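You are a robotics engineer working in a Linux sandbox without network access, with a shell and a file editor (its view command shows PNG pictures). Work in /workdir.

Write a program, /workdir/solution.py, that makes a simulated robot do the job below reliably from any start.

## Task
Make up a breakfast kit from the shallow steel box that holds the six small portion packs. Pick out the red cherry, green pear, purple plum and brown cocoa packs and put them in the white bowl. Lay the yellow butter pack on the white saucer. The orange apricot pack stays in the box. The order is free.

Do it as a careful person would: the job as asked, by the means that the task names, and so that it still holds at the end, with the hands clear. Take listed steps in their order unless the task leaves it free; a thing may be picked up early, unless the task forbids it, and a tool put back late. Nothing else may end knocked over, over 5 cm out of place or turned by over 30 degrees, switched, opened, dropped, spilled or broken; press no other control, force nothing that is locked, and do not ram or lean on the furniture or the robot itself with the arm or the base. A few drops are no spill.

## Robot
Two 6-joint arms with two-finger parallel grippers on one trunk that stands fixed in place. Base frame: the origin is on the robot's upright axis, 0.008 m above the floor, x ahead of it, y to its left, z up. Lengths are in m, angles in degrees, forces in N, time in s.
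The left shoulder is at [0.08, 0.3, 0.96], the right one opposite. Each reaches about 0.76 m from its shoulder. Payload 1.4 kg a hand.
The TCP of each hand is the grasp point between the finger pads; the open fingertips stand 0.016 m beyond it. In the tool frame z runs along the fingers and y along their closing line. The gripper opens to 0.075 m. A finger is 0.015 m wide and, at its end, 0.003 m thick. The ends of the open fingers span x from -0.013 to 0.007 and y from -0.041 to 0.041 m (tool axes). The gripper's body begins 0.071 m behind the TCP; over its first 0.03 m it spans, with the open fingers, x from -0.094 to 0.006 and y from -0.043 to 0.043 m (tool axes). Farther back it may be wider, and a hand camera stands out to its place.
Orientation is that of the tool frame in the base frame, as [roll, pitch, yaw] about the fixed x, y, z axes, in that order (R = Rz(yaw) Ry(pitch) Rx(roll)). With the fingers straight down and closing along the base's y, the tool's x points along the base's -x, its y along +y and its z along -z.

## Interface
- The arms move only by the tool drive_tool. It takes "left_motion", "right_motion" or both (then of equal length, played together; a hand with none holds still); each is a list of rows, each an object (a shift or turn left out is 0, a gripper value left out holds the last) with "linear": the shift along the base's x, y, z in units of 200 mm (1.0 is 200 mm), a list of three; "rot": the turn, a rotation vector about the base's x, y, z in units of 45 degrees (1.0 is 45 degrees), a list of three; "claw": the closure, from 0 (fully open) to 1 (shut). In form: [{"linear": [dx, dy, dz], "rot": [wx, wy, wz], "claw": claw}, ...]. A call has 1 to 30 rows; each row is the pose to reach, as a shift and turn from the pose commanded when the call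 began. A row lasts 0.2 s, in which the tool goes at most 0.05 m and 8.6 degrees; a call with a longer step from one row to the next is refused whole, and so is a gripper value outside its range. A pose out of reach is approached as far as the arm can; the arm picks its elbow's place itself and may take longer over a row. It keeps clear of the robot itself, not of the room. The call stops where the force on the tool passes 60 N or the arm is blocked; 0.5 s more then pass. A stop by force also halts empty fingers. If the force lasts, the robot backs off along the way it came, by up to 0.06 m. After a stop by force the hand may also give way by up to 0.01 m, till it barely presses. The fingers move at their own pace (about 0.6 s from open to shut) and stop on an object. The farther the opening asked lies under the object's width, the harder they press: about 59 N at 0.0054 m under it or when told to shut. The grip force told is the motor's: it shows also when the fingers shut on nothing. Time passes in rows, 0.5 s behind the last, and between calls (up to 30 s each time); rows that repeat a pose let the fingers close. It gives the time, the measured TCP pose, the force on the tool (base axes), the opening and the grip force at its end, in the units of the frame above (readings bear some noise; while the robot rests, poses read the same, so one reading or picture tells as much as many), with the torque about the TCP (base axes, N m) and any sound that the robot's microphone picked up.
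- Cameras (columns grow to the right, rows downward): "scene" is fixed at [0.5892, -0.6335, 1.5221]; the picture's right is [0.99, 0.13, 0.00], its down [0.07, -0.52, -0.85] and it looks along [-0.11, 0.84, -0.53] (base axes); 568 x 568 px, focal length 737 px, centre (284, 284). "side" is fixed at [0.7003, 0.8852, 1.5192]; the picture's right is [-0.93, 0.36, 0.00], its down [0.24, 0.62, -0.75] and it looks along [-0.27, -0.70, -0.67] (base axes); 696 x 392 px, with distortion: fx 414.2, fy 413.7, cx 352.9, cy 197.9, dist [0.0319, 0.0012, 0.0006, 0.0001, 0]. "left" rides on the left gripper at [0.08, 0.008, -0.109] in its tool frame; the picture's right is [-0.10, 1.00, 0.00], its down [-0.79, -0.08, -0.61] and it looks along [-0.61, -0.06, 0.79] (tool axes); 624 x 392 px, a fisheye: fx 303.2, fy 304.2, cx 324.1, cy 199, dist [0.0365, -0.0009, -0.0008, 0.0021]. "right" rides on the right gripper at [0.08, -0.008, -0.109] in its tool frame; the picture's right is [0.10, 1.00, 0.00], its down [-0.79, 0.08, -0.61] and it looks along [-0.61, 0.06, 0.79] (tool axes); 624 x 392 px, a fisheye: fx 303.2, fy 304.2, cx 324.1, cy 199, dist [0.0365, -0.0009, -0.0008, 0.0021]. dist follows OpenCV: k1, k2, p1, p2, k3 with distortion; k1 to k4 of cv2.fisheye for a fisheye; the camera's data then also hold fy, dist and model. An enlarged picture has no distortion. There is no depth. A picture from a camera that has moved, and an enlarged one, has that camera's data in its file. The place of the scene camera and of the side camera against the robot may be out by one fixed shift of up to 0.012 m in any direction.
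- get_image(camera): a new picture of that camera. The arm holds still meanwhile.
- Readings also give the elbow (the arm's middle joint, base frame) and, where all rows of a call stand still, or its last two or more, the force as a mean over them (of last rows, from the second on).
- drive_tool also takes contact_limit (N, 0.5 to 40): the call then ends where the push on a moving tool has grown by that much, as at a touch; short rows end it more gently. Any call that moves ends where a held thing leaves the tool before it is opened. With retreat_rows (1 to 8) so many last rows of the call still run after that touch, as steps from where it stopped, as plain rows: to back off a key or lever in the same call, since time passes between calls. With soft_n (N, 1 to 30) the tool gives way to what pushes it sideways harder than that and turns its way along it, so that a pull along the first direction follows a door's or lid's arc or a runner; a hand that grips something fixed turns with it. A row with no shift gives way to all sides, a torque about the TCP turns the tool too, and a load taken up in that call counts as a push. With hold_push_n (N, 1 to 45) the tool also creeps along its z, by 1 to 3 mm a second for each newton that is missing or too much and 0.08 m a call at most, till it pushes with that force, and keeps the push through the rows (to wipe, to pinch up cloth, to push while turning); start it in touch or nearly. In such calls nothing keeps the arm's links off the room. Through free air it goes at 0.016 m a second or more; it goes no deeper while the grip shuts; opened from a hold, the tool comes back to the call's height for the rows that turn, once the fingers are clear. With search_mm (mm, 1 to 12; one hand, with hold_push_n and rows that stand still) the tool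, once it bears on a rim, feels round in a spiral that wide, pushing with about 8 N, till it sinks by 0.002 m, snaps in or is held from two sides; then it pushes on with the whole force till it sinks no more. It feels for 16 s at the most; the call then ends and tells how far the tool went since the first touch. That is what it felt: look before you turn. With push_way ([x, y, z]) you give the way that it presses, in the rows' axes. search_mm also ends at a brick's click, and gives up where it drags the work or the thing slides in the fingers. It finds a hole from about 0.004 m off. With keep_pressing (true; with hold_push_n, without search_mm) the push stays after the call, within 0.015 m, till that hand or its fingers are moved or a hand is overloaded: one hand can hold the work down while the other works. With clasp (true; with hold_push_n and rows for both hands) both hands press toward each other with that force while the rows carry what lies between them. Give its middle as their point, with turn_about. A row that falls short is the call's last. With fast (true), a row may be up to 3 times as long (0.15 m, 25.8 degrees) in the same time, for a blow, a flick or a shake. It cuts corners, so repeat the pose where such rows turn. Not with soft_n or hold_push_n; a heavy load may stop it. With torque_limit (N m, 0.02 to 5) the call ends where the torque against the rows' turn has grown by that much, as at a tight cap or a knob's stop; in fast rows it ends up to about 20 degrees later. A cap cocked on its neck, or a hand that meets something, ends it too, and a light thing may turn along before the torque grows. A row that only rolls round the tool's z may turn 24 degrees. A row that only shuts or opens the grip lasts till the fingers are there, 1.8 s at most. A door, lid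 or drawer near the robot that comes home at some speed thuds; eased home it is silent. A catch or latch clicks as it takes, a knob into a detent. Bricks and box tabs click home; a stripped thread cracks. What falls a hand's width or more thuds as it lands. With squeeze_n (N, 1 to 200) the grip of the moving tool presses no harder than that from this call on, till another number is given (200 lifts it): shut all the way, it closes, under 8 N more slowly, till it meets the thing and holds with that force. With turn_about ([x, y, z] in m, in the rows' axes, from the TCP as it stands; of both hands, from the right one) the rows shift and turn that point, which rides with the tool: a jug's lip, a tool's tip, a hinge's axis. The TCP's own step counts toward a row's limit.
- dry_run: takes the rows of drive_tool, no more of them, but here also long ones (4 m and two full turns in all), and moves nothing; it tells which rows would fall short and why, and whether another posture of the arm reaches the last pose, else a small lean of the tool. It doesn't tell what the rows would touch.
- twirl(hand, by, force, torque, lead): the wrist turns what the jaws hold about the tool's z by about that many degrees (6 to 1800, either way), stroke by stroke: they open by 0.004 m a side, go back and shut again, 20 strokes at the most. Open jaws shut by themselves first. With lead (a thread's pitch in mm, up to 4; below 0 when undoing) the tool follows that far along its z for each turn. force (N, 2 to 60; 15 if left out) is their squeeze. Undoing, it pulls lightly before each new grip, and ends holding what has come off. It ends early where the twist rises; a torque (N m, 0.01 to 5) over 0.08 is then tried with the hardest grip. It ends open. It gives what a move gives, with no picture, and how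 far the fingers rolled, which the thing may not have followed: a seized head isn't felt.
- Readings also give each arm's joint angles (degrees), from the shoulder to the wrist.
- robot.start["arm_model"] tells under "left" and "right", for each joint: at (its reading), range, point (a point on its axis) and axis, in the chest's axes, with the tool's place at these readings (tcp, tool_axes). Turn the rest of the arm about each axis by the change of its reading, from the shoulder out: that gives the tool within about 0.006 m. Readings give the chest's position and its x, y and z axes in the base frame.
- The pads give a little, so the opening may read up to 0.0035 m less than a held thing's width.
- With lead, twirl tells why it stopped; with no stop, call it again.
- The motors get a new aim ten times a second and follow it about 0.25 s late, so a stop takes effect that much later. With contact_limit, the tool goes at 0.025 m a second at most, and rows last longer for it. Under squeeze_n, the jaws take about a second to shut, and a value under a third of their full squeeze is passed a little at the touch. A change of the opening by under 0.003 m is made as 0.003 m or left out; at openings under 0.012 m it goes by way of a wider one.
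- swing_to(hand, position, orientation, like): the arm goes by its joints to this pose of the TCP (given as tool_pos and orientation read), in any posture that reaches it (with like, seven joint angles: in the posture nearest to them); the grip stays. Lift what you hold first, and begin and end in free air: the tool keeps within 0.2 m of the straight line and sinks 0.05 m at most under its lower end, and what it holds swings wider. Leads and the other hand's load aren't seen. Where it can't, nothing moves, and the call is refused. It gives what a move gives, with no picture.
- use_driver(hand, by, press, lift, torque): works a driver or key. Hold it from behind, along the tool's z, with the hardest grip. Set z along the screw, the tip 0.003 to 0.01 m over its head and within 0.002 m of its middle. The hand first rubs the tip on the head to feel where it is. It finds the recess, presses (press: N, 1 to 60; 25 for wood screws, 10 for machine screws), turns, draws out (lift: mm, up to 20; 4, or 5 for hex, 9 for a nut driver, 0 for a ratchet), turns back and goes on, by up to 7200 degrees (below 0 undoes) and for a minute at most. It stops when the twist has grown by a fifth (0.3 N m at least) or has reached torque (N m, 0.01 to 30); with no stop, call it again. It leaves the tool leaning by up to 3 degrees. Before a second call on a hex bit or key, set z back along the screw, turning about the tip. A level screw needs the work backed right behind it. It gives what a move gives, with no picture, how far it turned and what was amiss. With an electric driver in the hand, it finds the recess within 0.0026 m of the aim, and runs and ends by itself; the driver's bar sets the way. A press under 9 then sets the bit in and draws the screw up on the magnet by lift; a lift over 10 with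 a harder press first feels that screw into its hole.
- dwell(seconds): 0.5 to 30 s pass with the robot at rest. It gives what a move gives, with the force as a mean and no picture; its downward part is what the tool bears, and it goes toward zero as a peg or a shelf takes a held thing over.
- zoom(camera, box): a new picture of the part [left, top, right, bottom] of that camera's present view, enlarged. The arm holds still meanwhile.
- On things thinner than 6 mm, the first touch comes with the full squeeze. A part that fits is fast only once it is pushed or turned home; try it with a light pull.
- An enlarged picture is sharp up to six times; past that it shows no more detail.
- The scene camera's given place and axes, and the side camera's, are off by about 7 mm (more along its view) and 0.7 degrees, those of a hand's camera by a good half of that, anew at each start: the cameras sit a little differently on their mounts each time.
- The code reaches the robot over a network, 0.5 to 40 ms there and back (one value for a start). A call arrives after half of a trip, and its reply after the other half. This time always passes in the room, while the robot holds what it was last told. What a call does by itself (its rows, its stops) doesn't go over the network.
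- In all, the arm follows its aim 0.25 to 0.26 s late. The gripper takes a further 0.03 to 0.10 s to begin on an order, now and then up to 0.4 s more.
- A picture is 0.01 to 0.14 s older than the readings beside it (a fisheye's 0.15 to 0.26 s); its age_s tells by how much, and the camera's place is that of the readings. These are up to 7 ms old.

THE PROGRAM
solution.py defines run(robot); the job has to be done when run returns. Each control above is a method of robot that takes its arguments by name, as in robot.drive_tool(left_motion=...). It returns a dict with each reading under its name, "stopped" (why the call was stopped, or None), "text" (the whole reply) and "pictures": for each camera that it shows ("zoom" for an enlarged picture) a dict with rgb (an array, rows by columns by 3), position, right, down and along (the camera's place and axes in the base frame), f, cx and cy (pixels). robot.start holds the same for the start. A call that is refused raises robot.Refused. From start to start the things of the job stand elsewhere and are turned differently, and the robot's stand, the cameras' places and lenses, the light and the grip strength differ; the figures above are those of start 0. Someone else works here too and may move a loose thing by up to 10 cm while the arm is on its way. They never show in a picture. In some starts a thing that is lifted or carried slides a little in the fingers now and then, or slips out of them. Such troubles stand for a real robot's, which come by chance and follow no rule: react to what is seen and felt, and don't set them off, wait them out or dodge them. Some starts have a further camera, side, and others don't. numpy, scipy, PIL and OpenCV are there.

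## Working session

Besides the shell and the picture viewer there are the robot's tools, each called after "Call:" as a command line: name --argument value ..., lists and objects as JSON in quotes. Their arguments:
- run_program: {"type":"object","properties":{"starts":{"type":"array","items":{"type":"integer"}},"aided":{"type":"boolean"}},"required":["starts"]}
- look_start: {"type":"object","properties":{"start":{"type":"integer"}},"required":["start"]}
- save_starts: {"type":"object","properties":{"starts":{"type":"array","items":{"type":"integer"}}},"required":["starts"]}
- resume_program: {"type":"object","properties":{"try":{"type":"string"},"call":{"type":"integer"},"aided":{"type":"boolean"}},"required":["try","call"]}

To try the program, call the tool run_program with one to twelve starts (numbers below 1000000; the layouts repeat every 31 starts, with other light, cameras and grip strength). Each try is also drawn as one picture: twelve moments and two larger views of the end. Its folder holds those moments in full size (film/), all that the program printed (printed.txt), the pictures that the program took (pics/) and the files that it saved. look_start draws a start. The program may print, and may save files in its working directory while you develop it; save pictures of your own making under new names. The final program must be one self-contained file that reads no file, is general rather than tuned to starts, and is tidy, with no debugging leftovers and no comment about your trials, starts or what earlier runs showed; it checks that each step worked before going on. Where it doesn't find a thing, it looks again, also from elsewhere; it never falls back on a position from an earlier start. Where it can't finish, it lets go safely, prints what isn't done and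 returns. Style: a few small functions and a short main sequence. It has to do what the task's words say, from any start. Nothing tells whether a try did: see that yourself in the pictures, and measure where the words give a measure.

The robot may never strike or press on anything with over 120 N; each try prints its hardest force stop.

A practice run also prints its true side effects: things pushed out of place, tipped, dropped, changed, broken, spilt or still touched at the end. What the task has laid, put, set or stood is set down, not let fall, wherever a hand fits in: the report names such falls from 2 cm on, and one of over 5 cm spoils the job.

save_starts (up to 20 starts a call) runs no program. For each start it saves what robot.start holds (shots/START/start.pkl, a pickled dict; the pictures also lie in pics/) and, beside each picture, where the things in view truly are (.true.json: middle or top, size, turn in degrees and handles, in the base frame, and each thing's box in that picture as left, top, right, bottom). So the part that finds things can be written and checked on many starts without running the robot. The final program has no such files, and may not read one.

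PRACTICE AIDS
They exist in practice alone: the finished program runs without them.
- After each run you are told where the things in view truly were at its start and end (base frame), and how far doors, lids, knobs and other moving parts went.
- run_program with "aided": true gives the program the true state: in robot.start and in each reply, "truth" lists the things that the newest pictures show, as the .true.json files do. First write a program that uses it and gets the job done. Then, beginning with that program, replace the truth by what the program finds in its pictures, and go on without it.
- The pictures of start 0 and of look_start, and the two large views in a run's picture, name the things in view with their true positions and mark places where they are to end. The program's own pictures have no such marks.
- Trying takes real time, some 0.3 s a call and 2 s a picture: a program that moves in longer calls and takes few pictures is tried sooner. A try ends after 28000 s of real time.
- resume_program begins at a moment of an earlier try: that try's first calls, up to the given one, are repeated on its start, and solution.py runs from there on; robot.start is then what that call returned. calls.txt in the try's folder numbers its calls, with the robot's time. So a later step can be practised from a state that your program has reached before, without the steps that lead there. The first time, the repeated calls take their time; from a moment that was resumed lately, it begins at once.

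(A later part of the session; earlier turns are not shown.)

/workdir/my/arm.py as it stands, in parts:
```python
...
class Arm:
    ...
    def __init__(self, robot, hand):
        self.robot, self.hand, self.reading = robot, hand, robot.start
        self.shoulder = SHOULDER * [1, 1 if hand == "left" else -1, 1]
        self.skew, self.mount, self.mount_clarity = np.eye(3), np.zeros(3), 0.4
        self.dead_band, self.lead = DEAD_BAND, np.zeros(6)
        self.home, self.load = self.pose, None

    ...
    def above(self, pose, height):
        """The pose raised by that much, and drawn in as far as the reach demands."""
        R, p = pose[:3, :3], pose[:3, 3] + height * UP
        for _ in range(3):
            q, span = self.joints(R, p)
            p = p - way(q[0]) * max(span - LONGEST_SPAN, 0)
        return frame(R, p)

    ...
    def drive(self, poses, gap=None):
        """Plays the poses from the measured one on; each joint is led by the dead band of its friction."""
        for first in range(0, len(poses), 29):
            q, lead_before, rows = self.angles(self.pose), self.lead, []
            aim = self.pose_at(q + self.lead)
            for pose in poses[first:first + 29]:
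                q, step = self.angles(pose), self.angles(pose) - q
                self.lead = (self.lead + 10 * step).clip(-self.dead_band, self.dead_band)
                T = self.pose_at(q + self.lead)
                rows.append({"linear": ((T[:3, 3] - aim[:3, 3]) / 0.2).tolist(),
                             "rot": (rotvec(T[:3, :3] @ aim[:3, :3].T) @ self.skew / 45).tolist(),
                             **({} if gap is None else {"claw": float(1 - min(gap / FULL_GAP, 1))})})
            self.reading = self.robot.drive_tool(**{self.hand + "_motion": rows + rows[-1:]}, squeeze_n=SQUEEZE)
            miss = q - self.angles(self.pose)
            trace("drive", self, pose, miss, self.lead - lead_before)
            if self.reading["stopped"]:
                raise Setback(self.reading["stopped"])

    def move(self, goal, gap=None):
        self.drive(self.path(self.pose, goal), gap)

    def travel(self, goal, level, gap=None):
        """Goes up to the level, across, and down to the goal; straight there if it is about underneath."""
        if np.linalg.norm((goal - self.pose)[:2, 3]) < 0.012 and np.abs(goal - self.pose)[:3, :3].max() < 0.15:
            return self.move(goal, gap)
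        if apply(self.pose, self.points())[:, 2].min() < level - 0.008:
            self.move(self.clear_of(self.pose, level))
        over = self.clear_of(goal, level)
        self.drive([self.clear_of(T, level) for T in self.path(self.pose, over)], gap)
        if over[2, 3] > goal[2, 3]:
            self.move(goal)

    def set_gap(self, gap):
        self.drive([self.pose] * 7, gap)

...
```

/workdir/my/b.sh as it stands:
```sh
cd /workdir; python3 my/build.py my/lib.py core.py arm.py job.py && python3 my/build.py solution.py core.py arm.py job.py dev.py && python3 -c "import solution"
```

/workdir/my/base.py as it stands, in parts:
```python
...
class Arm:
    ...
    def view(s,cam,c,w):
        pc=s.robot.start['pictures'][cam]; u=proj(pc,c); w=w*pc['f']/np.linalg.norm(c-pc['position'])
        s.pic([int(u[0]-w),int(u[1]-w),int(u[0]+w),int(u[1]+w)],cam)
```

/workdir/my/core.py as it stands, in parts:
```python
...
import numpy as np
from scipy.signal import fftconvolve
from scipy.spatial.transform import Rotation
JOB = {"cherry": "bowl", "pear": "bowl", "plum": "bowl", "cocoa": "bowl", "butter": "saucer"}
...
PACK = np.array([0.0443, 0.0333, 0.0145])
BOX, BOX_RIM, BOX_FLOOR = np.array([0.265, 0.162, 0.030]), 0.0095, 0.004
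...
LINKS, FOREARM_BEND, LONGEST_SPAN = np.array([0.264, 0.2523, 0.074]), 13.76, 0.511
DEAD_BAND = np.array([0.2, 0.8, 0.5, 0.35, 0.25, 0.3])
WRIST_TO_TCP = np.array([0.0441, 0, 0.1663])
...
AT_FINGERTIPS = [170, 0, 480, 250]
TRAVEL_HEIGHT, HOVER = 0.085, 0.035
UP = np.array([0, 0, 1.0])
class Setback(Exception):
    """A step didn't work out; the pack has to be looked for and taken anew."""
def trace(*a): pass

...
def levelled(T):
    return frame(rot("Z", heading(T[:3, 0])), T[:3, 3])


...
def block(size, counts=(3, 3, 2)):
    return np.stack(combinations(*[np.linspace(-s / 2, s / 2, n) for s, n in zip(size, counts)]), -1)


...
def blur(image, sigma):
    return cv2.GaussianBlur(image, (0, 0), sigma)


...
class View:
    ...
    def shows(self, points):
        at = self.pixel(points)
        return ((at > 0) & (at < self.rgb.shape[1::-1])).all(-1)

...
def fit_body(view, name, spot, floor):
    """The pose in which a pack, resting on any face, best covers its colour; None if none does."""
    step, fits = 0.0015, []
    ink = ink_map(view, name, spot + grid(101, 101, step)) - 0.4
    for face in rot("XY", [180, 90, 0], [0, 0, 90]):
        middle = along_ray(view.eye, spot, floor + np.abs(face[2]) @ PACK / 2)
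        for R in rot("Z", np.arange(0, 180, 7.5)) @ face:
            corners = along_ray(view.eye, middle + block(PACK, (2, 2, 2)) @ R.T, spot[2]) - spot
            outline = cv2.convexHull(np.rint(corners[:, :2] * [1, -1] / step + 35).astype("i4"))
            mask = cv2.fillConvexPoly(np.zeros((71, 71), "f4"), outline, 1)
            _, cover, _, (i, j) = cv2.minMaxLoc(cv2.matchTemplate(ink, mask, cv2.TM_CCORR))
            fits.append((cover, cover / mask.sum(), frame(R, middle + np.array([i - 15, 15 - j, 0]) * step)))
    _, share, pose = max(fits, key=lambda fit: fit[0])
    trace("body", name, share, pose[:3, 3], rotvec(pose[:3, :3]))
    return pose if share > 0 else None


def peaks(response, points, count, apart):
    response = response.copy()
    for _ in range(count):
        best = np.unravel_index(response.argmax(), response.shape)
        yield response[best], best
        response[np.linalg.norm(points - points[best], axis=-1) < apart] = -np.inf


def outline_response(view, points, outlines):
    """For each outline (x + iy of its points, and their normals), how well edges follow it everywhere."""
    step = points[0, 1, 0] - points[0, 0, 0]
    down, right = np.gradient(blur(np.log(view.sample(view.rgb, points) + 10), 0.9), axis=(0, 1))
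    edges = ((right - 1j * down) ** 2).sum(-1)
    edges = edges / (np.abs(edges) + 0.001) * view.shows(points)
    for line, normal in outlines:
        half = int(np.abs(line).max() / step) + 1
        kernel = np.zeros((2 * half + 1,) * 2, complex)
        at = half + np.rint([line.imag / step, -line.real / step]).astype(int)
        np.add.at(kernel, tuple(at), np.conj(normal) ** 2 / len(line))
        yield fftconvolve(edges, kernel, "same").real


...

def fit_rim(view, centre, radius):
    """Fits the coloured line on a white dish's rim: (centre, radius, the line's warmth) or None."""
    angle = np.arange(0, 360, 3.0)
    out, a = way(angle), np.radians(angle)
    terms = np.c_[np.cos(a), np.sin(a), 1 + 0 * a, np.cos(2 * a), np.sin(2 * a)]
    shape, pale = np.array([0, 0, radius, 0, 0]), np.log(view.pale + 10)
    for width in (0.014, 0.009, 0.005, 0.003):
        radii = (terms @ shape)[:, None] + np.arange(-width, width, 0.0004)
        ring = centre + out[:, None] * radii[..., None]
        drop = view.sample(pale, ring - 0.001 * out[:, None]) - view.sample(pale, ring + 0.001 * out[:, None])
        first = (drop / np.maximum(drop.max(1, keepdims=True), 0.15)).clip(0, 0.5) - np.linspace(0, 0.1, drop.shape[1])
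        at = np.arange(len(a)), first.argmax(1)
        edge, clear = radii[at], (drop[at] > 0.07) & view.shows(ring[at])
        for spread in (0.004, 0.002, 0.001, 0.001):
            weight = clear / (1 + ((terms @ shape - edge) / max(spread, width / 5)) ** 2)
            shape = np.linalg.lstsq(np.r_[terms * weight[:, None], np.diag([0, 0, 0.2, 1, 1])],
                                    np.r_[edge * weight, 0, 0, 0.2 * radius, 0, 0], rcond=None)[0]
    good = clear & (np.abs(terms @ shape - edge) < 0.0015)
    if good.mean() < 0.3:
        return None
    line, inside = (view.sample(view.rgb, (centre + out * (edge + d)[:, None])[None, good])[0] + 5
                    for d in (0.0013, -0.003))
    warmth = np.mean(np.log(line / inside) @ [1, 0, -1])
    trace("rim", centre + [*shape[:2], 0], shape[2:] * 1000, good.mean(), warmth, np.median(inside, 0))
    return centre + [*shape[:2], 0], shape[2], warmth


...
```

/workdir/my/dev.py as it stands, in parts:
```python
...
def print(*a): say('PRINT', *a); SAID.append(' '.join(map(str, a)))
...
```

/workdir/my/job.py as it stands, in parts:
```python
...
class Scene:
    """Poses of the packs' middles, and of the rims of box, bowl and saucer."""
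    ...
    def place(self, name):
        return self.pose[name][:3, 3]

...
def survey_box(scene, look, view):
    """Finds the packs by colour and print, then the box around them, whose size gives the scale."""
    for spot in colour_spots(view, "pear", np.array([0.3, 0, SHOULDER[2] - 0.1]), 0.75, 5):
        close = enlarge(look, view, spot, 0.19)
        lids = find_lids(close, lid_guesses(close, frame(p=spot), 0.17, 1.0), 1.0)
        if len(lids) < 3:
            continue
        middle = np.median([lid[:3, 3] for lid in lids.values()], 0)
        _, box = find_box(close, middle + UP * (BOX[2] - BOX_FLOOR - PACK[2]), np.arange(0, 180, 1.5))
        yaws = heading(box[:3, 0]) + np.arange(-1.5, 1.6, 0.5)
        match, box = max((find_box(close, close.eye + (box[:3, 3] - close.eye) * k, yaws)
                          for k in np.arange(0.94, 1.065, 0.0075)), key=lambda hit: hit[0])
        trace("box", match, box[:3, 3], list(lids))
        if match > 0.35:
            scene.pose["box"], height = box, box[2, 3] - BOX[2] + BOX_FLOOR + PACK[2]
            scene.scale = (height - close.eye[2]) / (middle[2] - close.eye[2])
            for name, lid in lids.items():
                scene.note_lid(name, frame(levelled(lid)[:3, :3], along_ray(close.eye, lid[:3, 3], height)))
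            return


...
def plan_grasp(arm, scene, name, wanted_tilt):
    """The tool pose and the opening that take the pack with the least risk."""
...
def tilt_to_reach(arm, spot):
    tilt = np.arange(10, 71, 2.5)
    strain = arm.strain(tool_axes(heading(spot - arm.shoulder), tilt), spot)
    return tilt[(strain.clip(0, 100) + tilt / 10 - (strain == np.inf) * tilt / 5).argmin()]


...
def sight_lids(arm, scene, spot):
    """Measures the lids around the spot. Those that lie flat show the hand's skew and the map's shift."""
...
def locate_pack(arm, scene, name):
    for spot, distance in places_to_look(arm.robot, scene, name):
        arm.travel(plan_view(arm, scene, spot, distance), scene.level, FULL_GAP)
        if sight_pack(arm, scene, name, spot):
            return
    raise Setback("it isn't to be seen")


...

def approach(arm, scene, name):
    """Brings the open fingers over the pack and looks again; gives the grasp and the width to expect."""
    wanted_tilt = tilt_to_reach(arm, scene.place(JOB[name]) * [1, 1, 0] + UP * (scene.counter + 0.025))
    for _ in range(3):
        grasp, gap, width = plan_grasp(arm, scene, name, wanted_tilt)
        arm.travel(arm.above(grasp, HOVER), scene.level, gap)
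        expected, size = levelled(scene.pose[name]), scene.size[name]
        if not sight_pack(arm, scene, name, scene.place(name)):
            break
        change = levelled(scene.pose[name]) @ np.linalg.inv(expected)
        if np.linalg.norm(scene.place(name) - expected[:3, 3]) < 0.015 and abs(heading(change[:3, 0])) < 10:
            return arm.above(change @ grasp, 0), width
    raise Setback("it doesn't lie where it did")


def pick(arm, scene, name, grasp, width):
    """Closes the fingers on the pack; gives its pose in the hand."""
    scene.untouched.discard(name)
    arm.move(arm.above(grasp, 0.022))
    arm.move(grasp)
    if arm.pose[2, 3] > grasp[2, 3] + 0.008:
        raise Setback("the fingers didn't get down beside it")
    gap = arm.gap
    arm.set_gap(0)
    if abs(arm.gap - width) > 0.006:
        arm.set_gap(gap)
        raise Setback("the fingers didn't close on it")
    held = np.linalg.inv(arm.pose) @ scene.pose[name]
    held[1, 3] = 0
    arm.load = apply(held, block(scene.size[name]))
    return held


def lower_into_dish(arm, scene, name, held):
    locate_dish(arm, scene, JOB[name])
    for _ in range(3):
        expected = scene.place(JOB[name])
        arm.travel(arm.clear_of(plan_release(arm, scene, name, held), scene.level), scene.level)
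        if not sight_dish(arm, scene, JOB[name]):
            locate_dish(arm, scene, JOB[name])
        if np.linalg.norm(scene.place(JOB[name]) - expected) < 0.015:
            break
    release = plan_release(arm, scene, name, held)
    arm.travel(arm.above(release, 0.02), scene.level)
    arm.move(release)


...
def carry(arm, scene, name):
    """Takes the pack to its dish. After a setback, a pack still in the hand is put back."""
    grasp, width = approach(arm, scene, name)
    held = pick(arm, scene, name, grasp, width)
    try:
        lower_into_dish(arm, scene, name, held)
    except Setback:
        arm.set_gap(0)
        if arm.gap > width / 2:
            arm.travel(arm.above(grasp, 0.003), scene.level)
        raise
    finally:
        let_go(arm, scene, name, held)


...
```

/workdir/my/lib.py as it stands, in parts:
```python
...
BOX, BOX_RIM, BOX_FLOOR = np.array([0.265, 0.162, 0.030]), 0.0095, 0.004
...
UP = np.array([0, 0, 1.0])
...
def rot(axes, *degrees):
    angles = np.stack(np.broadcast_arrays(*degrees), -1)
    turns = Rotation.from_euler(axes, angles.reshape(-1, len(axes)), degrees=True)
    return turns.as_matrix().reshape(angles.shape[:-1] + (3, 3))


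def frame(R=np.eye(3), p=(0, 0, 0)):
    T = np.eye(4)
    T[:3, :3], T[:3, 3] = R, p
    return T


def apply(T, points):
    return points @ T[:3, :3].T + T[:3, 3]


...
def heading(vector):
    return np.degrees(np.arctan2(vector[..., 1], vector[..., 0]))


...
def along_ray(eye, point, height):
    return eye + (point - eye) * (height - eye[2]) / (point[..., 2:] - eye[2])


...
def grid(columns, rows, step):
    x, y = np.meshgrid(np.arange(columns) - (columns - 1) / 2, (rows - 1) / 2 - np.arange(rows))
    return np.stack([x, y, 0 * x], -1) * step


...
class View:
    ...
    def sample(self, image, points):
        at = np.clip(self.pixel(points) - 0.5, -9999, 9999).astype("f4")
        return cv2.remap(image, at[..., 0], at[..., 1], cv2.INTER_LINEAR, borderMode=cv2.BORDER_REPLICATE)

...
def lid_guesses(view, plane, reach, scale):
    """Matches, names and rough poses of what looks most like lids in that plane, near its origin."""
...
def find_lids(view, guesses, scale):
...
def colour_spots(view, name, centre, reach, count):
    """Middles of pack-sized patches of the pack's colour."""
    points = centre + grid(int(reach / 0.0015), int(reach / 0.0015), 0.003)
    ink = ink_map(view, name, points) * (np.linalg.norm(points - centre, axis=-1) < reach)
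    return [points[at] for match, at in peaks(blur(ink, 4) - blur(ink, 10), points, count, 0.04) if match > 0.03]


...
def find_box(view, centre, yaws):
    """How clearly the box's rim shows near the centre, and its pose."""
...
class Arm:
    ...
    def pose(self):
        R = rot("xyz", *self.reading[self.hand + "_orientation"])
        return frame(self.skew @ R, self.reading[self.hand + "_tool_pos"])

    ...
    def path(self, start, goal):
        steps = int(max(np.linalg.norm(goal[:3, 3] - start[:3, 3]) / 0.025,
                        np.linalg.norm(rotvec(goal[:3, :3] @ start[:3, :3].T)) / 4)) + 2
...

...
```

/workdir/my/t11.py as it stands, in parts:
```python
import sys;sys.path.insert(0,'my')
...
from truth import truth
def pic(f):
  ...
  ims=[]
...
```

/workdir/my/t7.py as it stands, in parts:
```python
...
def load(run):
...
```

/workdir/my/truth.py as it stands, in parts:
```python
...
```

View /workdir/my/a.png

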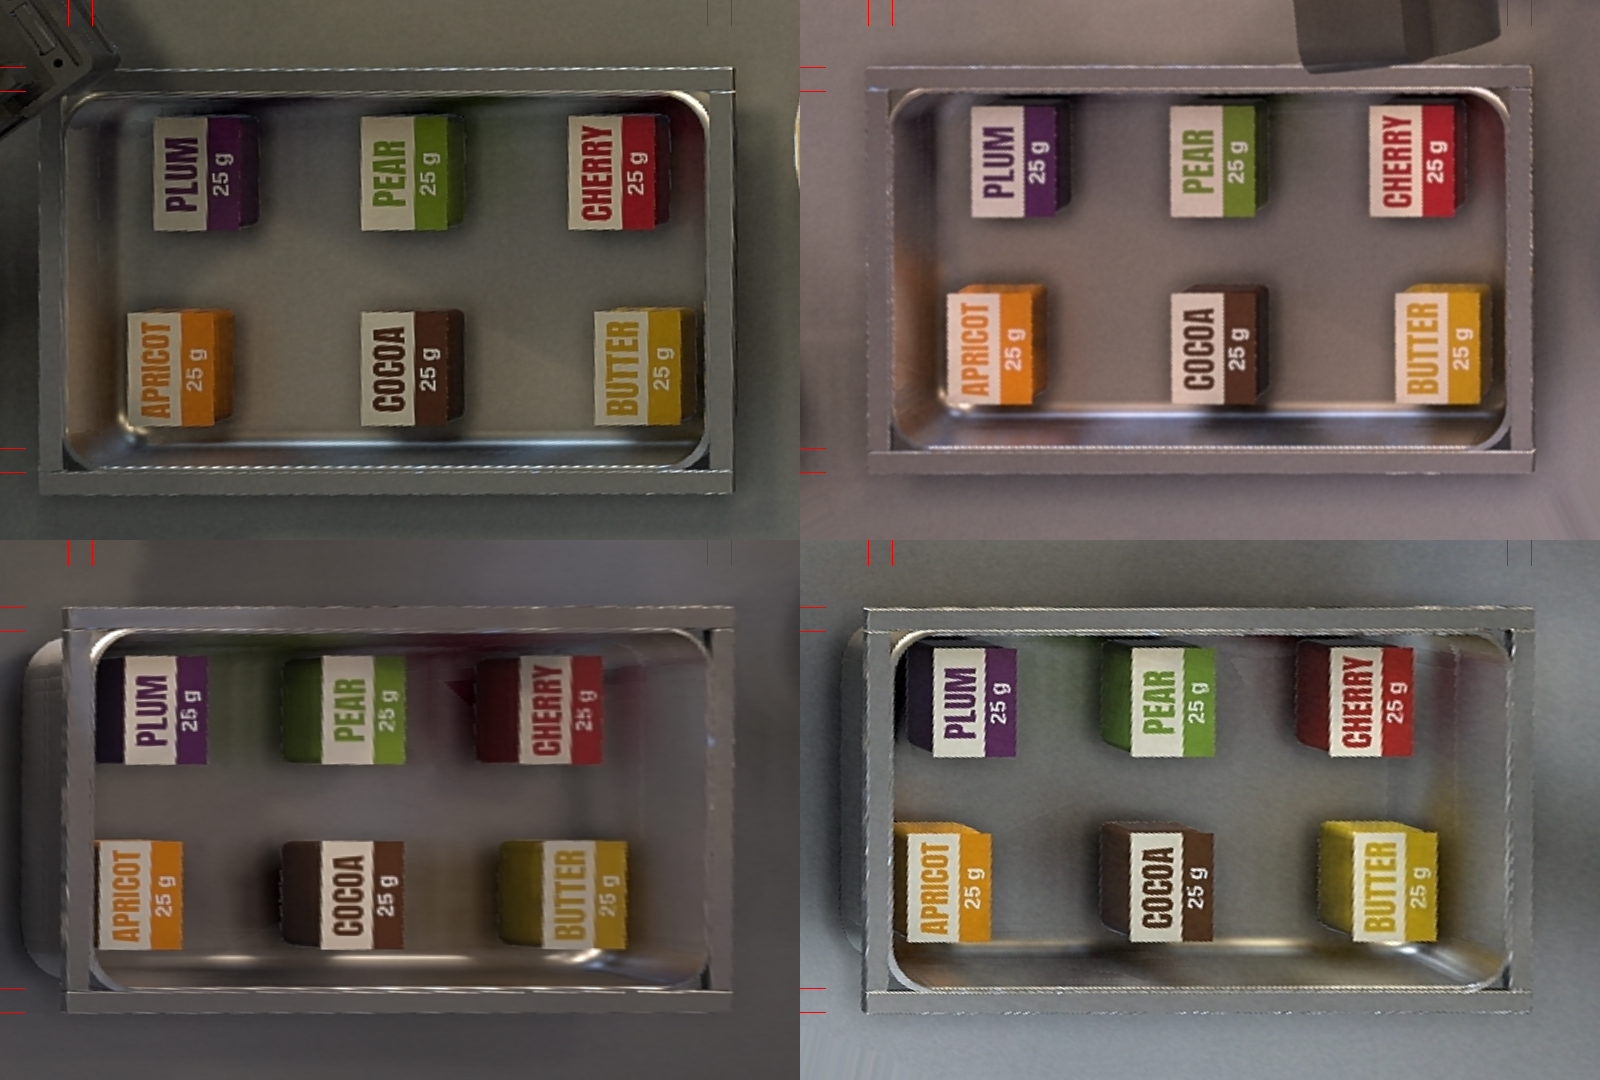

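```bash
cd /workdir; cat > my/t17.py <<'E'
import sys;sys.path.insert(0,'my')
from t11 import *
import re,os
from scipy.ndimage import gaussian_filter1d
KS=np.arange(0.93,1.06,0.002)
def fit_box(view, box, W, sat, hp):
    step, best = 0.0004, (-9,)
    ks=KS; shifts=np.arange(-0.014,0.014,0.0002)
    grey=np.log(view.rgb.mean(2)+10);TOT=[]
    for yaw in np.arange(-2, 2.1, 0.25):
        plane = box @ frame(rot("Z", yaw))
        scores=[]
        for axis in (0,1):
            half,other=BOX[axis]/2,BOX[1-axis]/2-0.025
            across=np.arange(-half-0.03,half+0.03,step)
            points=across[:,None,None]*plane[:3,axis]+np.linspace(-other,other,120)[:,None]*plane[:3,1-axis]+plane[:3,3]
            prof=view.sample(grey,points).reshape(-1,4,30).mean(2)
            sharp=gaussian_filter1d(np.abs(prof-gaussian_filter1d(prof,hp,axis=0)),1.5,axis=0)
            sharp=(sharp/(sharp+sat)).mean(1)
            e=half-np.array([0,0.5,1])*BOX_RIM
            at=shifts[:,None]+np.r_[e,-e]/ks[:,None,None]
            scores.append(np.interp(at,across,sharp)@np.r_[W,W]/2/sum(np.clip(W,0,9)))
        total=(scores[0].max(1)+scores[1].max(1))/2;i=total.argmax();TOT.append(total)
        if total[i]>best[0]:
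            mid=apply(plane,np.array([shifts[scores[0][i].argmax()],shifts[scores[1][i].argmax()],0]))
            best=total[i],frame(plane[:3,:3],view.eye+(mid-view.eye)*ks[i]),ks[i]
    return *best,np.max(TOT,0)
def cases():
  C=pickle.load(open('my/box.pkl','rb')) if os.path.exists('my/box.pkl') else {}
  for f in sorted(glob.glob('runs/*/pics/002_zoom.png')):
    if int(f[5:8])<8 or f in C: continue
    v=pic(f)
    c=colour_spots(v,'pear',np.array([0.3,0,0.86]),0.75,1)[0]
    lids=find_lids(v,lid_guesses(v,frame(p=c),0.17,1),1)
    if len(lids)<3: continue
    mid=np.median([l[:3,3] for l in lids.values()],0)
    P={n:along_ray(v.eye,l[:3,3],mid[2]) for n,l in lids.items()}
    kt=np.mean([d/np.linalg.norm(P[a]-P[b]) for a,b,d in(('cherry','plum',0.16),('butter','apricot',0.18)) if a in P and b in P])
    m,box=find_box(v,mid+UP*0.0115,np.arange(0,180,1.5));C[f]=(box,kt,mid)
  pickle.dump(C,open('my/box.pkl','wb'));return C
if __name__=='__main__':
  C=cases();V={f:pic(f) for f in C}
  for W in ([1,0,1],[1,0,2],[1,-1,2],[1,-2,2],[1,-2,1]):
   for sat in (0.015,0.05):
    for hp in (1.5,3):
      o=[];ks=[]
      for f,(box,kt,mid) in C.items():
        m,b,k,tot=fit_box(V[f],box,W,sat,hp);near=np.abs(KS-kt-0.005)<0.015
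        o.append(tot[near].max()/tot[~near].max());ks.append(k-kt)
      print(W,sat,hp,np.round(np.sort(o)[:6],2),np.round(np.sort(ks)[[0,len(ks)//2,-1]],3))
E
python3 my/t17.py
```

```text
[1, 0, 1] 0.015 1.5 [0.9  1.1  1.11 1.12 1.15] [0.003 0.005 0.046]
[1, 0, 1] 0.015 3 [0.91 1.04 1.07 1.09 1.1 ] [0.005 0.005 0.046]
[1, 0, 1] 0.05 1.5 [0.92 1.13 1.13 1.15 1.17] [0.003 0.005 0.06 ]
[1, 0, 1] 0.05 3 [0.9  1.07 1.12 1.15 1.15] [0.005 0.006 0.076]
[1, 0, 2] 0.015 1.5 [0.94 1.05 1.13 1.17 1.19] [0.004 0.005 0.058]
[1, 0, 2] 0.015 3 [0.91 0.99 1.08 1.1  1.11] [0.005 0.007 0.076]
[1, 0, 2] 0.05 1.5 [0.95 1.06 1.17 1.18 1.19] [0.005 0.006 0.062]
[1, 0, 2] 0.05 3 [0.92 1.05 1.17 1.18 1.2 ] [0.005 0.006 0.076]
[1, -1, 2] 0.015 1.5 [0.95 1.09 1.2  1.21 1.26] [0.004 0.005 0.058]
[1, -1, 2] 0.015 3 [0.95 1.05 1.16 1.2  1.21] [0.003 0.004 0.058]
[1, -1, 2] 0.05 1.5 [0.97 1.08 1.2  1.23 1.25] [0.005 0.006 0.06 ]
[1, -1, 2] 0.05 3 [0.94 1.11 1.23 1.25 1.28] [0.005 0.006 0.06 ]
[1, -2, 2] 0.015 1.5 [0.96 1.13 1.23 1.24 1.28] [0.005 0.005 0.058]
[1, -2, 2] 0.015 3 [0.98 1.09 1.18 1.24 1.24] [0.003 0.004 0.06 ]
[1, -2, 2] 0.05 1.5 [0.98 1.11 1.2  1.25 1.3 ] [0.005 0.006 0.06 ]
[1, -2, 2] 0.05 3 [0.95 1.15 1.25 1.29 1.35] [0.003 0.005 0.06 ]
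[1, -2, 1] 0.015 1.5 [0.97 1.22 1.25 1.27 1.3 ] [0.003 0.004 0.056]
[1, -2, 1] 0.015 3 [1.   1.2  1.25 1.26 1.31] [-0.001  0.003  0.058]
[1, -2, 1] 0.05 1.5 [0.94 1.23 1.23 1.27 1.28] [0.003 0.005 0.06 ]
[1, -2, 1] 0.05 3 [0.94 1.25 1.27 1.29 1.33] [0.003 0.005 0.06 ]
```

```bash
cd /workdir; cat > my/t18.py <<'E'
import sys;sys.path.insert(0,'my')
from t17 import *
C=cases();f='runs/009_start30/pics/002_zoom.png';box,kt,mid=C[f];v=pic(f)
print(kt,box[:3,3]-mid,heading(box[:3,0]))
m,b,k,tot=fit_box(v,box,[1,-1,1],0.05,3);print(k,tot[::3])
cv2.imwrite('my/a.png',v.sample(v.rgb,apply(box,grid(800,560,0.0004))).astype('u1')[...,::-1])
E
python3 my/t18.py
```

```text
0.981645762678018 [0.016 0.014 0.011] 51.0
1.0420000000000003 [0.422 0.45  0.424 0.421 0.408 0.352 0.444 0.5   0.528 0.532 0.505 0.43  0.353 0.341 0.412 0.479 0.548 0.556 0.573 0.581 0.567 0.552]
```

View /workdir/my/a.png

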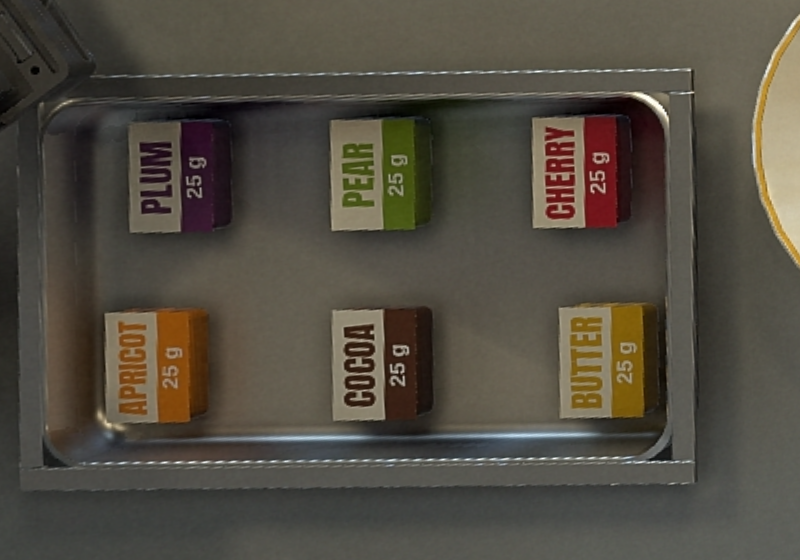

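```bash
cd /workdir; python3 - <<'E'
import re
s=open('my/core.py').read()
a=s.index('def outline_response');b=s.index('def fit_rim')
new='''def fit_box(view, centre, yaw):
    """How sharply the rim's edges show at that yaw, and the pose at which the rim has its true size."""
    grey, axes = np.log(view.rgb.mean(2) + 10), rot("Z", yaw).T
    scales, shifts = np.arange(0.94, 1.06, 0.002), np.arange(-0.035, 0.035, 0.0004)
    scores, across = [], np.arange(-0.18, 0.18, 0.0004)
    for i in (0, 1):
        along = np.linspace(-1, 1, 60)[:, None] * axes[1 - i] * (BOX[1 - i] / 2 - 0.025)
        profiles = view.sample(grey, centre + across[:, None, None] * axes[i] + along).reshape(-1, 4, 15).mean(2)
        sharp = gaussian_filter1d(np.abs(profiles - gaussian_filter1d(profiles, 3, axis=0)), 1.5, axis=0)
        lines = np.outer([1, -1], BOX[i] / 2 - np.array([0, 0.5, 1]) * BOX_RIM).ravel() / scales[:, None, None]
        scores.append(np.interp(shifts[:, None] + lines, across, (sharp / (sharp + 0.03)).mean(1)) @ np.tile([1, -1, 1], 2))
    total = np.max(scores, 2).sum(0) / 8
    best = total.argmax()
    middle = centre + shifts[np.argmax(scores, 2)[:, best]] @ axes[:2]
    return total[best], frame(axes.T, view.eye + (middle - view.eye) * scales[best])


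def find_circles(view, centre, reach, radii, count):
    """Middles of the clearest circles with one of the radii."""
    size = int(2 * (reach + max(radii)) / 0.003)
    points, ring = centre + grid(size, size, 0.003), np.exp(2j * np.pi * np.arange(150) / 150)
    down, right = np.gradient(blur(np.log(view.sample(view.rgb, points) + 10), 0.9), axis=(0, 1))
    edges = ((right - 1j * down) ** 2).sum(-1)
    edges, responses = edges / (np.abs(edges) + 0.001) * view.shows(points), []
    for radius in radii:
        kernel = np.zeros((61, 61), complex)
        np.add.at(kernel, tuple(30 + np.rint(np.array([ring.imag, -ring.real]) * radius / 0.003).astype(int)), ring ** -2)
        responses.append(fftconvolve(edges, kernel / len(ring), "same").real)
    return [points[at] for match, at in peaks(np.max(responses, 0), points, count, 0.03) if match > 0.2]


'''
s=s[:a]+new+s[b:]
s=s.replace('from scipy.signal','from scipy.ndimage import gaussian_filter1d\nfrom scipy.signal')
open('my/core.py','w').write(s)
s=open('my/job.py').read()
a=s.index('        _, box = find_box(close');b=s.index('        trace("box"')
s=s[:a]+'''        rim, yaws = middle + UP * (BOX[2] - BOX_FLOOR - PACK[2]), np.arange(0, 180, 1.5)
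        for _ in range(2):
            match, box = max((fit_box(close, rim, yaw) for yaw in yaws), key=lambda fit: fit[0])
            yaws = heading(box[:3, 0]) + np.arange(-1.5, 1.6, 0.25)
'''+s[b:]
s=s.replace('if match > 0.35:','if match > 0.25:')
open('my/job.py','w').write(s)
E
sh my/b.sh; cat > my/t19.py <<'E'
import sys;sys.path.insert(0,'my')
from t11 import *
import re,os
INFO={}
lib.trace=lambda t,*a:INFO.__setitem__(t,a)
first=int(sys.argv[1]) if len(sys.argv)>1 else 8
for f in sorted(glob.glob('runs/*/pics/002_zoom.png')):
    if int(f[5:8])<first: continue
    v=pic(f);w=Scene();t=time.time();survey_box(w,lambda b:v,v)
    if 'box' not in w.pose: print(f,'FAIL',INFO.get('box'));continue
    P={n:w.place(n) for n in w.size}
    kt=np.mean([d/np.linalg.norm(P[a]-P[b]) for a,b,d in(('cherry','plum',0.16),('butter','apricot',0.18)) if a in P and b in P])
    print(f[5:-18],len(P),f'm {INFO["box"][0]:.2f} k {w.scale:.3f} off {kt:.3f} yaw {(heading(w.pose["box"][:3,0])-heading(w.pose["pear"][:3,0])+45)%90-45:.1f}',np.round(apply(np.linalg.inv(w.pose['box']),np.mean(list(P.values()),0))*1000,1),round(time.time()-t,1))
E
python3 my/t19.py
```

```text
008_start0 6 m 0.63 k 0.990 off 0.995 yaw -0.2 [  0.8   2.6 -18.8] 2.3
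009_start1 6 m 0.67 k 0.994 off 0.995 yaw -0.2 [  0.8   1.9 -18.8] 2.2
009_start19 6 m 0.65 k 0.998 off 0.997 yaw 0.0 [ -0.5   2.5 -18.7] 2.2
009_start26 6 m 0.62 k 0.961 off 0.991 yaw 0.6 [ -0.4   1.5 -18.8] 2.3
009_start30 6 m 0.76 k 0.984 off 0.997 yaw -0.1 [ -0.3   2.6 -18.7] 2.3
```

```bash
cd /workdir; python3 - <<'E'
s=open('my/job.py').read()
a=s.index('def approach');b=s.index('def lower_into_dish')
s=s[:a]+'''def approach(arm, scene, name):
    """Hovers over the pack, as low as lets the camera see it, and looks again; gives the grasp."""
    wanted_tilt = min(tilt_to_reach(arm, scene.place(JOB[name]) * [1, 1, 0] + UP * (scene.counter + 0.025)), 48)
    for _ in range(3):
        grasp, gap, width = plan_grasp(arm, scene, name, wanted_tilt)
        hover = np.interp(np.degrees(np.arccos(-grasp[2, 2])), [20, 36], [0.035, 0.08])
        arm.travel(arm.above(grasp, hover), scene.level, gap)
        expected = levelled(scene.pose[name])
        if name not in sight_lids(arm, scene, scene.place(name))[1]:
            trace("unread", name)
            locate_pack(arm, scene, name)
        change = levelled(scene.pose[name]) @ np.linalg.inv(expected)
        if np.linalg.norm(scene.place(name) - expected[:3, 3]) < 0.015 and abs(heading(change[:3, 0])) < 10:
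            return arm.above(change @ grasp, 0), gap, width
    raise Setback("it doesn't lie still")


def pick(arm, scene, name, grasp, gap, width):
    """Closes the fingers on the pack; gives its pose in the hand."""
    scene.untouched.discard(name)
    arm.travel(arm.above(grasp, 0.022), scene.level, gap)
    arm.move(grasp)
    if arm.pose[2, 3] > grasp[2, 3] + 0.008:
        raise Setback("the fingers didn't get down beside it")
    arm.set_gap(0)
    if abs(arm.gap - width) > 0.006:
        arm.set_gap(gap)
        raise Setback("the fingers didn't close on it")
    held = np.linalg.inv(arm.pose) @ scene.pose[name]
    held[1, 3] = 0
    arm.load = apply(held, block(scene.size[name]))
    return held


'''+s[b:]
s=s.replace('''    grasp, width = approach(arm, scene, name)
    held = pick(arm, scene, name, grasp, width)''','''    grasp, gap, width = approach(arm, scene, name)
    held = pick(arm, scene, name, grasp, gap, width)''')
s=s.replace('''        if np.linalg.norm((goal''','''XX''')
open('my/job.py','w').write(s)
s=open('my/arm.py').read()
s=s.replace('''            if self.reading["stopped"]:
''','''            if self.reading["stopped"]:
                self.lead = np.zeros(6)
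''')
s=s.replace('''self.dead_band, self.lead = DEAD_BAND, np.zeros(6)
        self.home, self.load = self.pose, None''','''self.home, self.lead, self.load = self.pose, np.zeros(6), None''').replace('self.dead_band','DEAD_BAND')
s=s.replace('''        if np.linalg.norm((goal - self.pose)[:2, 3]) < 0.012 and np.abs(goal - self.pose)[:3, :3].max() < 0.15:''','''        offset = goal - self.pose
        if np.linalg.norm(offset[:2, 3]) < max(0.012, -offset[2, 3] / 2) and np.abs(offset[:3, :3]).max() < 0.15:''')
open('my/arm.py','w').write(s)
s=open('my/core.py').read()
s=s.replace('TRAVEL_HEIGHT, HOVER = 0.085, 0.035','TRAVEL_HEIGHT = 0.085')
open('my/core.py','w').write(s)
E
grep -n "body" runs/009_start*/trace.txt runs/008_start0/trace.txt | awk '$4>-0.15' | cut -c1-150 | head -50
```

```text
runs/009_start19/trace.txt:194:   body cocoa -0.0418 [0.609 0.131 0.879] [ 15.703 119.274 119.274]
runs/009_start19/trace.txt:195:   body cocoa -0.135 [0.65  0.059 0.879] [ 35.879 105.697 105.697]
runs/009_start19/trace.txt:259:   body butter 0.129 [0.65  0.223 0.868] [ 57.859 170.447   0.   ]
runs/009_start19/trace.txt:268:   body butter 0.129 [0.675 0.208 0.868] [ 90.    155.885   0.   ]
runs/009_start19/trace.txt:275:   body butter 0.163 [0.672 0.211 0.868] [170.447  57.859   0.   ]
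runs/009_start19/trace.txt:290:   body butter 0.117 [0.647 0.224 0.868] [ 46.587 173.867   0.   ]
runs/009_start19/trace.txt:297:   body butter 0.286 [0.67  0.213 0.868] [170.447  57.859   0.   ]
runs/009_start19/trace.txt:304:   body butter 0.148 [0.671 0.206 0.868] [ 90.    155.885   0.   ]
runs/009_start19/trace.txt:317:   body butter 0.114 [0.65  0.226 0.868] [ 57.859 170.447   0.   ]
runs/009_start19/trace.txt:336:   body butter 0.127 [0.651 0.226 0.868] [ 57.859 170.447   0.   ]
runs/009_start19/trace.txt:360:   body butter 0.0901 [0.646 0.227 0.868] [ 57.859 170.447   0.   ]
runs/009_start19/trace.txt:379:   body butter 0.132 [0.65  0.225 0.868] [ 57.859 170.447   0.   ]
runs/009_start19/trace.txt:398:   body butter 0.147 [0.649 0.226 0.868] [ 57.859 170.447   0.   ]
runs/009_start19/trace.txt:415:   body butter 0.127 [0.649 0.228 0.868] [ 57.859 170.447   0.   ]
runs/009_start26/trace.txt:274:   body cocoa -0.0437 [0.642 0.313 0.886] [ 15.703 119.274 119.274]
runs/009_start26/trace.txt:295:   body cocoa -0.0739 [0.639 0.313 0.888] [  8.088 123.398 123.398]
runs/009_start26/trace.txt:314:   body cocoa -0.0847 [0.639 0.312 0.887] [  8.088 123.398 123.398]
runs/009_start26/trace.txt:315:   body cocoa nan [0.579 0.311 0.908] [ 0. 90.  0.]
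runs/009_start26/trace.txt:333:   body cocoa -0.0672 [0.643 0.312 0.887] [ 15.703 119.274 119.274]
runs/009_start26/trace.txt:357:   body butter 0.0695 [0.683 0.411 0.878] [ 57.859 170.447   0.   ]
runs/009_start26/trace.txt:375:   body butter 0.0845 [0.687 0.41  0.877] [ 68.883 166.298   0.   ]
runs/009_start26/trace.txt:387:   body butter 0.0948 [0.691 0.407 0.878] [ 68.883 166.298   0.   ]
runs/009_start26/trace.txt:397:   body butter 0.0958 [0.699 0.386 0.878] [ 79.612 161.437   0.   ]
runs/009_start26/trace.txt:412:   body butter -0.0176 [0.685 0.392 0.889] [89.439 11.775 11.775]
runs/009_start26/trace.txt:429:   body butter 0.125 [0.659 0.405 0.888] [90.  0.  0.]
runs/009_start26/trace.txt:438:   body butter -0.0708 [0.71  0.392 0.879] [180.   0.   0.]
runs/009_start26/trace.txt:439:   body butter -0.142 [0.7   0.401 0.888] [89.86  5.89  5.89]
runs/009_start26/trace.txt:455:   body butter 0.0921 [0.685 0.409 0.877] [142.804 109.577   0.   ]
runs/009_start26/trace.txt:465:   body butter -0.0467 [0.678 0.409 0.879] [ 57.859 170.447   0.   ]
runs/009_start26/trace.txt:477:   body butter 0.0832 [0.688 0.407 0.877] [ 79.612 161.437   0.   ]
runs/009_start26/trace.txt:732:   body cocoa -0.0645 [0.642 0.319 0.886] [  8.088 123.398 123.398]
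runs/009_start26/trace.txt:753:   body cocoa -0.0686 [0.639 0.315 0.887] [  8.088 123.398 123.398]
runs/009_start26/trace.txt:774:   body cocoa -0.0607 [0.644 0.312 0.887] [  8.088 123.398 123.398]
runs/009_start26/trace.txt:795:   body cocoa -0.0617 [0.642 0.312 0.887] [ 15.703 119.274 119.274]
runs/009_start26/trace.txt:819:   body butter 0.0738 [0.687 0.411 0.877] [ 57.859 170.447   0.   ]
runs/009_start26/trace.txt:834:   body butter 0.0963 [0.692 0.408 0.876] [ 68.883 166.298   0.   ]
runs/009_start26/trace.txt:850:   body butter 0.0589 [0.685 0.41  0.877] [ 46.587 173.867   0.   ]
runs/009_start26/trace.txt:860:   body butter 0.0729 [0.678 0.406 0.879] [ 35.116 176.541   0.   ]
runs/009_start26/trace.txt:885:   body butter 0.182 [0.682 0.392 0.877] [142.804 109.577   0.   ]
runs/009_start26/trace.txt:898:   body butter 0.155 [0.684 0.392 0.878] [135.331 118.682   0.   ]
runs/009_start26/trace.txt:921:   body butter 0.134 [0.697 0.377 0.887] [  8.088 123.398 123.398]
runs/009_start26/trace.txt:932:   body butter -0.0712 [0.693 0.375 0.89 ] [  8.088 123.398 123.398]
runs/009_start26/trace.txt:933:   body butter -0.107 [0.713 0.372 0.89 ] [  8.088 123.398 123.398]
runs/009_start26/trace.txt:945:   body butter 0.141 [0.69  0.372 0.887] [  8.088 123.398 123.398]
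runs/009_start30/trace.txt:248:   body cocoa -0.109 [ 0.568 -0.231  0.872] [ 35.879 105.697 105.697]
runs/009_start30/trace.txt:249:   body cocoa nan [ 0.502 -0.206  0.893] [ 0. 90.  0.]
runs/009_start30/trace.txt:269:   body cocoa -0.107 [ 0.566 -0.233  0.873] [ 35.879 105.697 105.697]
runs/009_start30/trace.txt:270:   body cocoa nan [ 0.5   -0.207  0.894] [ 0. 90.  0.]
runs/009_start30/trace.txt:289:   body cocoa -0.103 [ 0.568 -0.233  0.872] [ 35.879 105.697 105.697]
runs/009_start30/trace.txt:290:   body cocoa nan [ 0.502 -0.208  0.894] [ 0. 90.  0.]
```

```bash
cd /workdir; sed -i 's|cover / mask.sum(), frame|cover / max(mask.sum(), 1), frame|' my/core.py; sh my/b.sh
```

```text
(no output)
```

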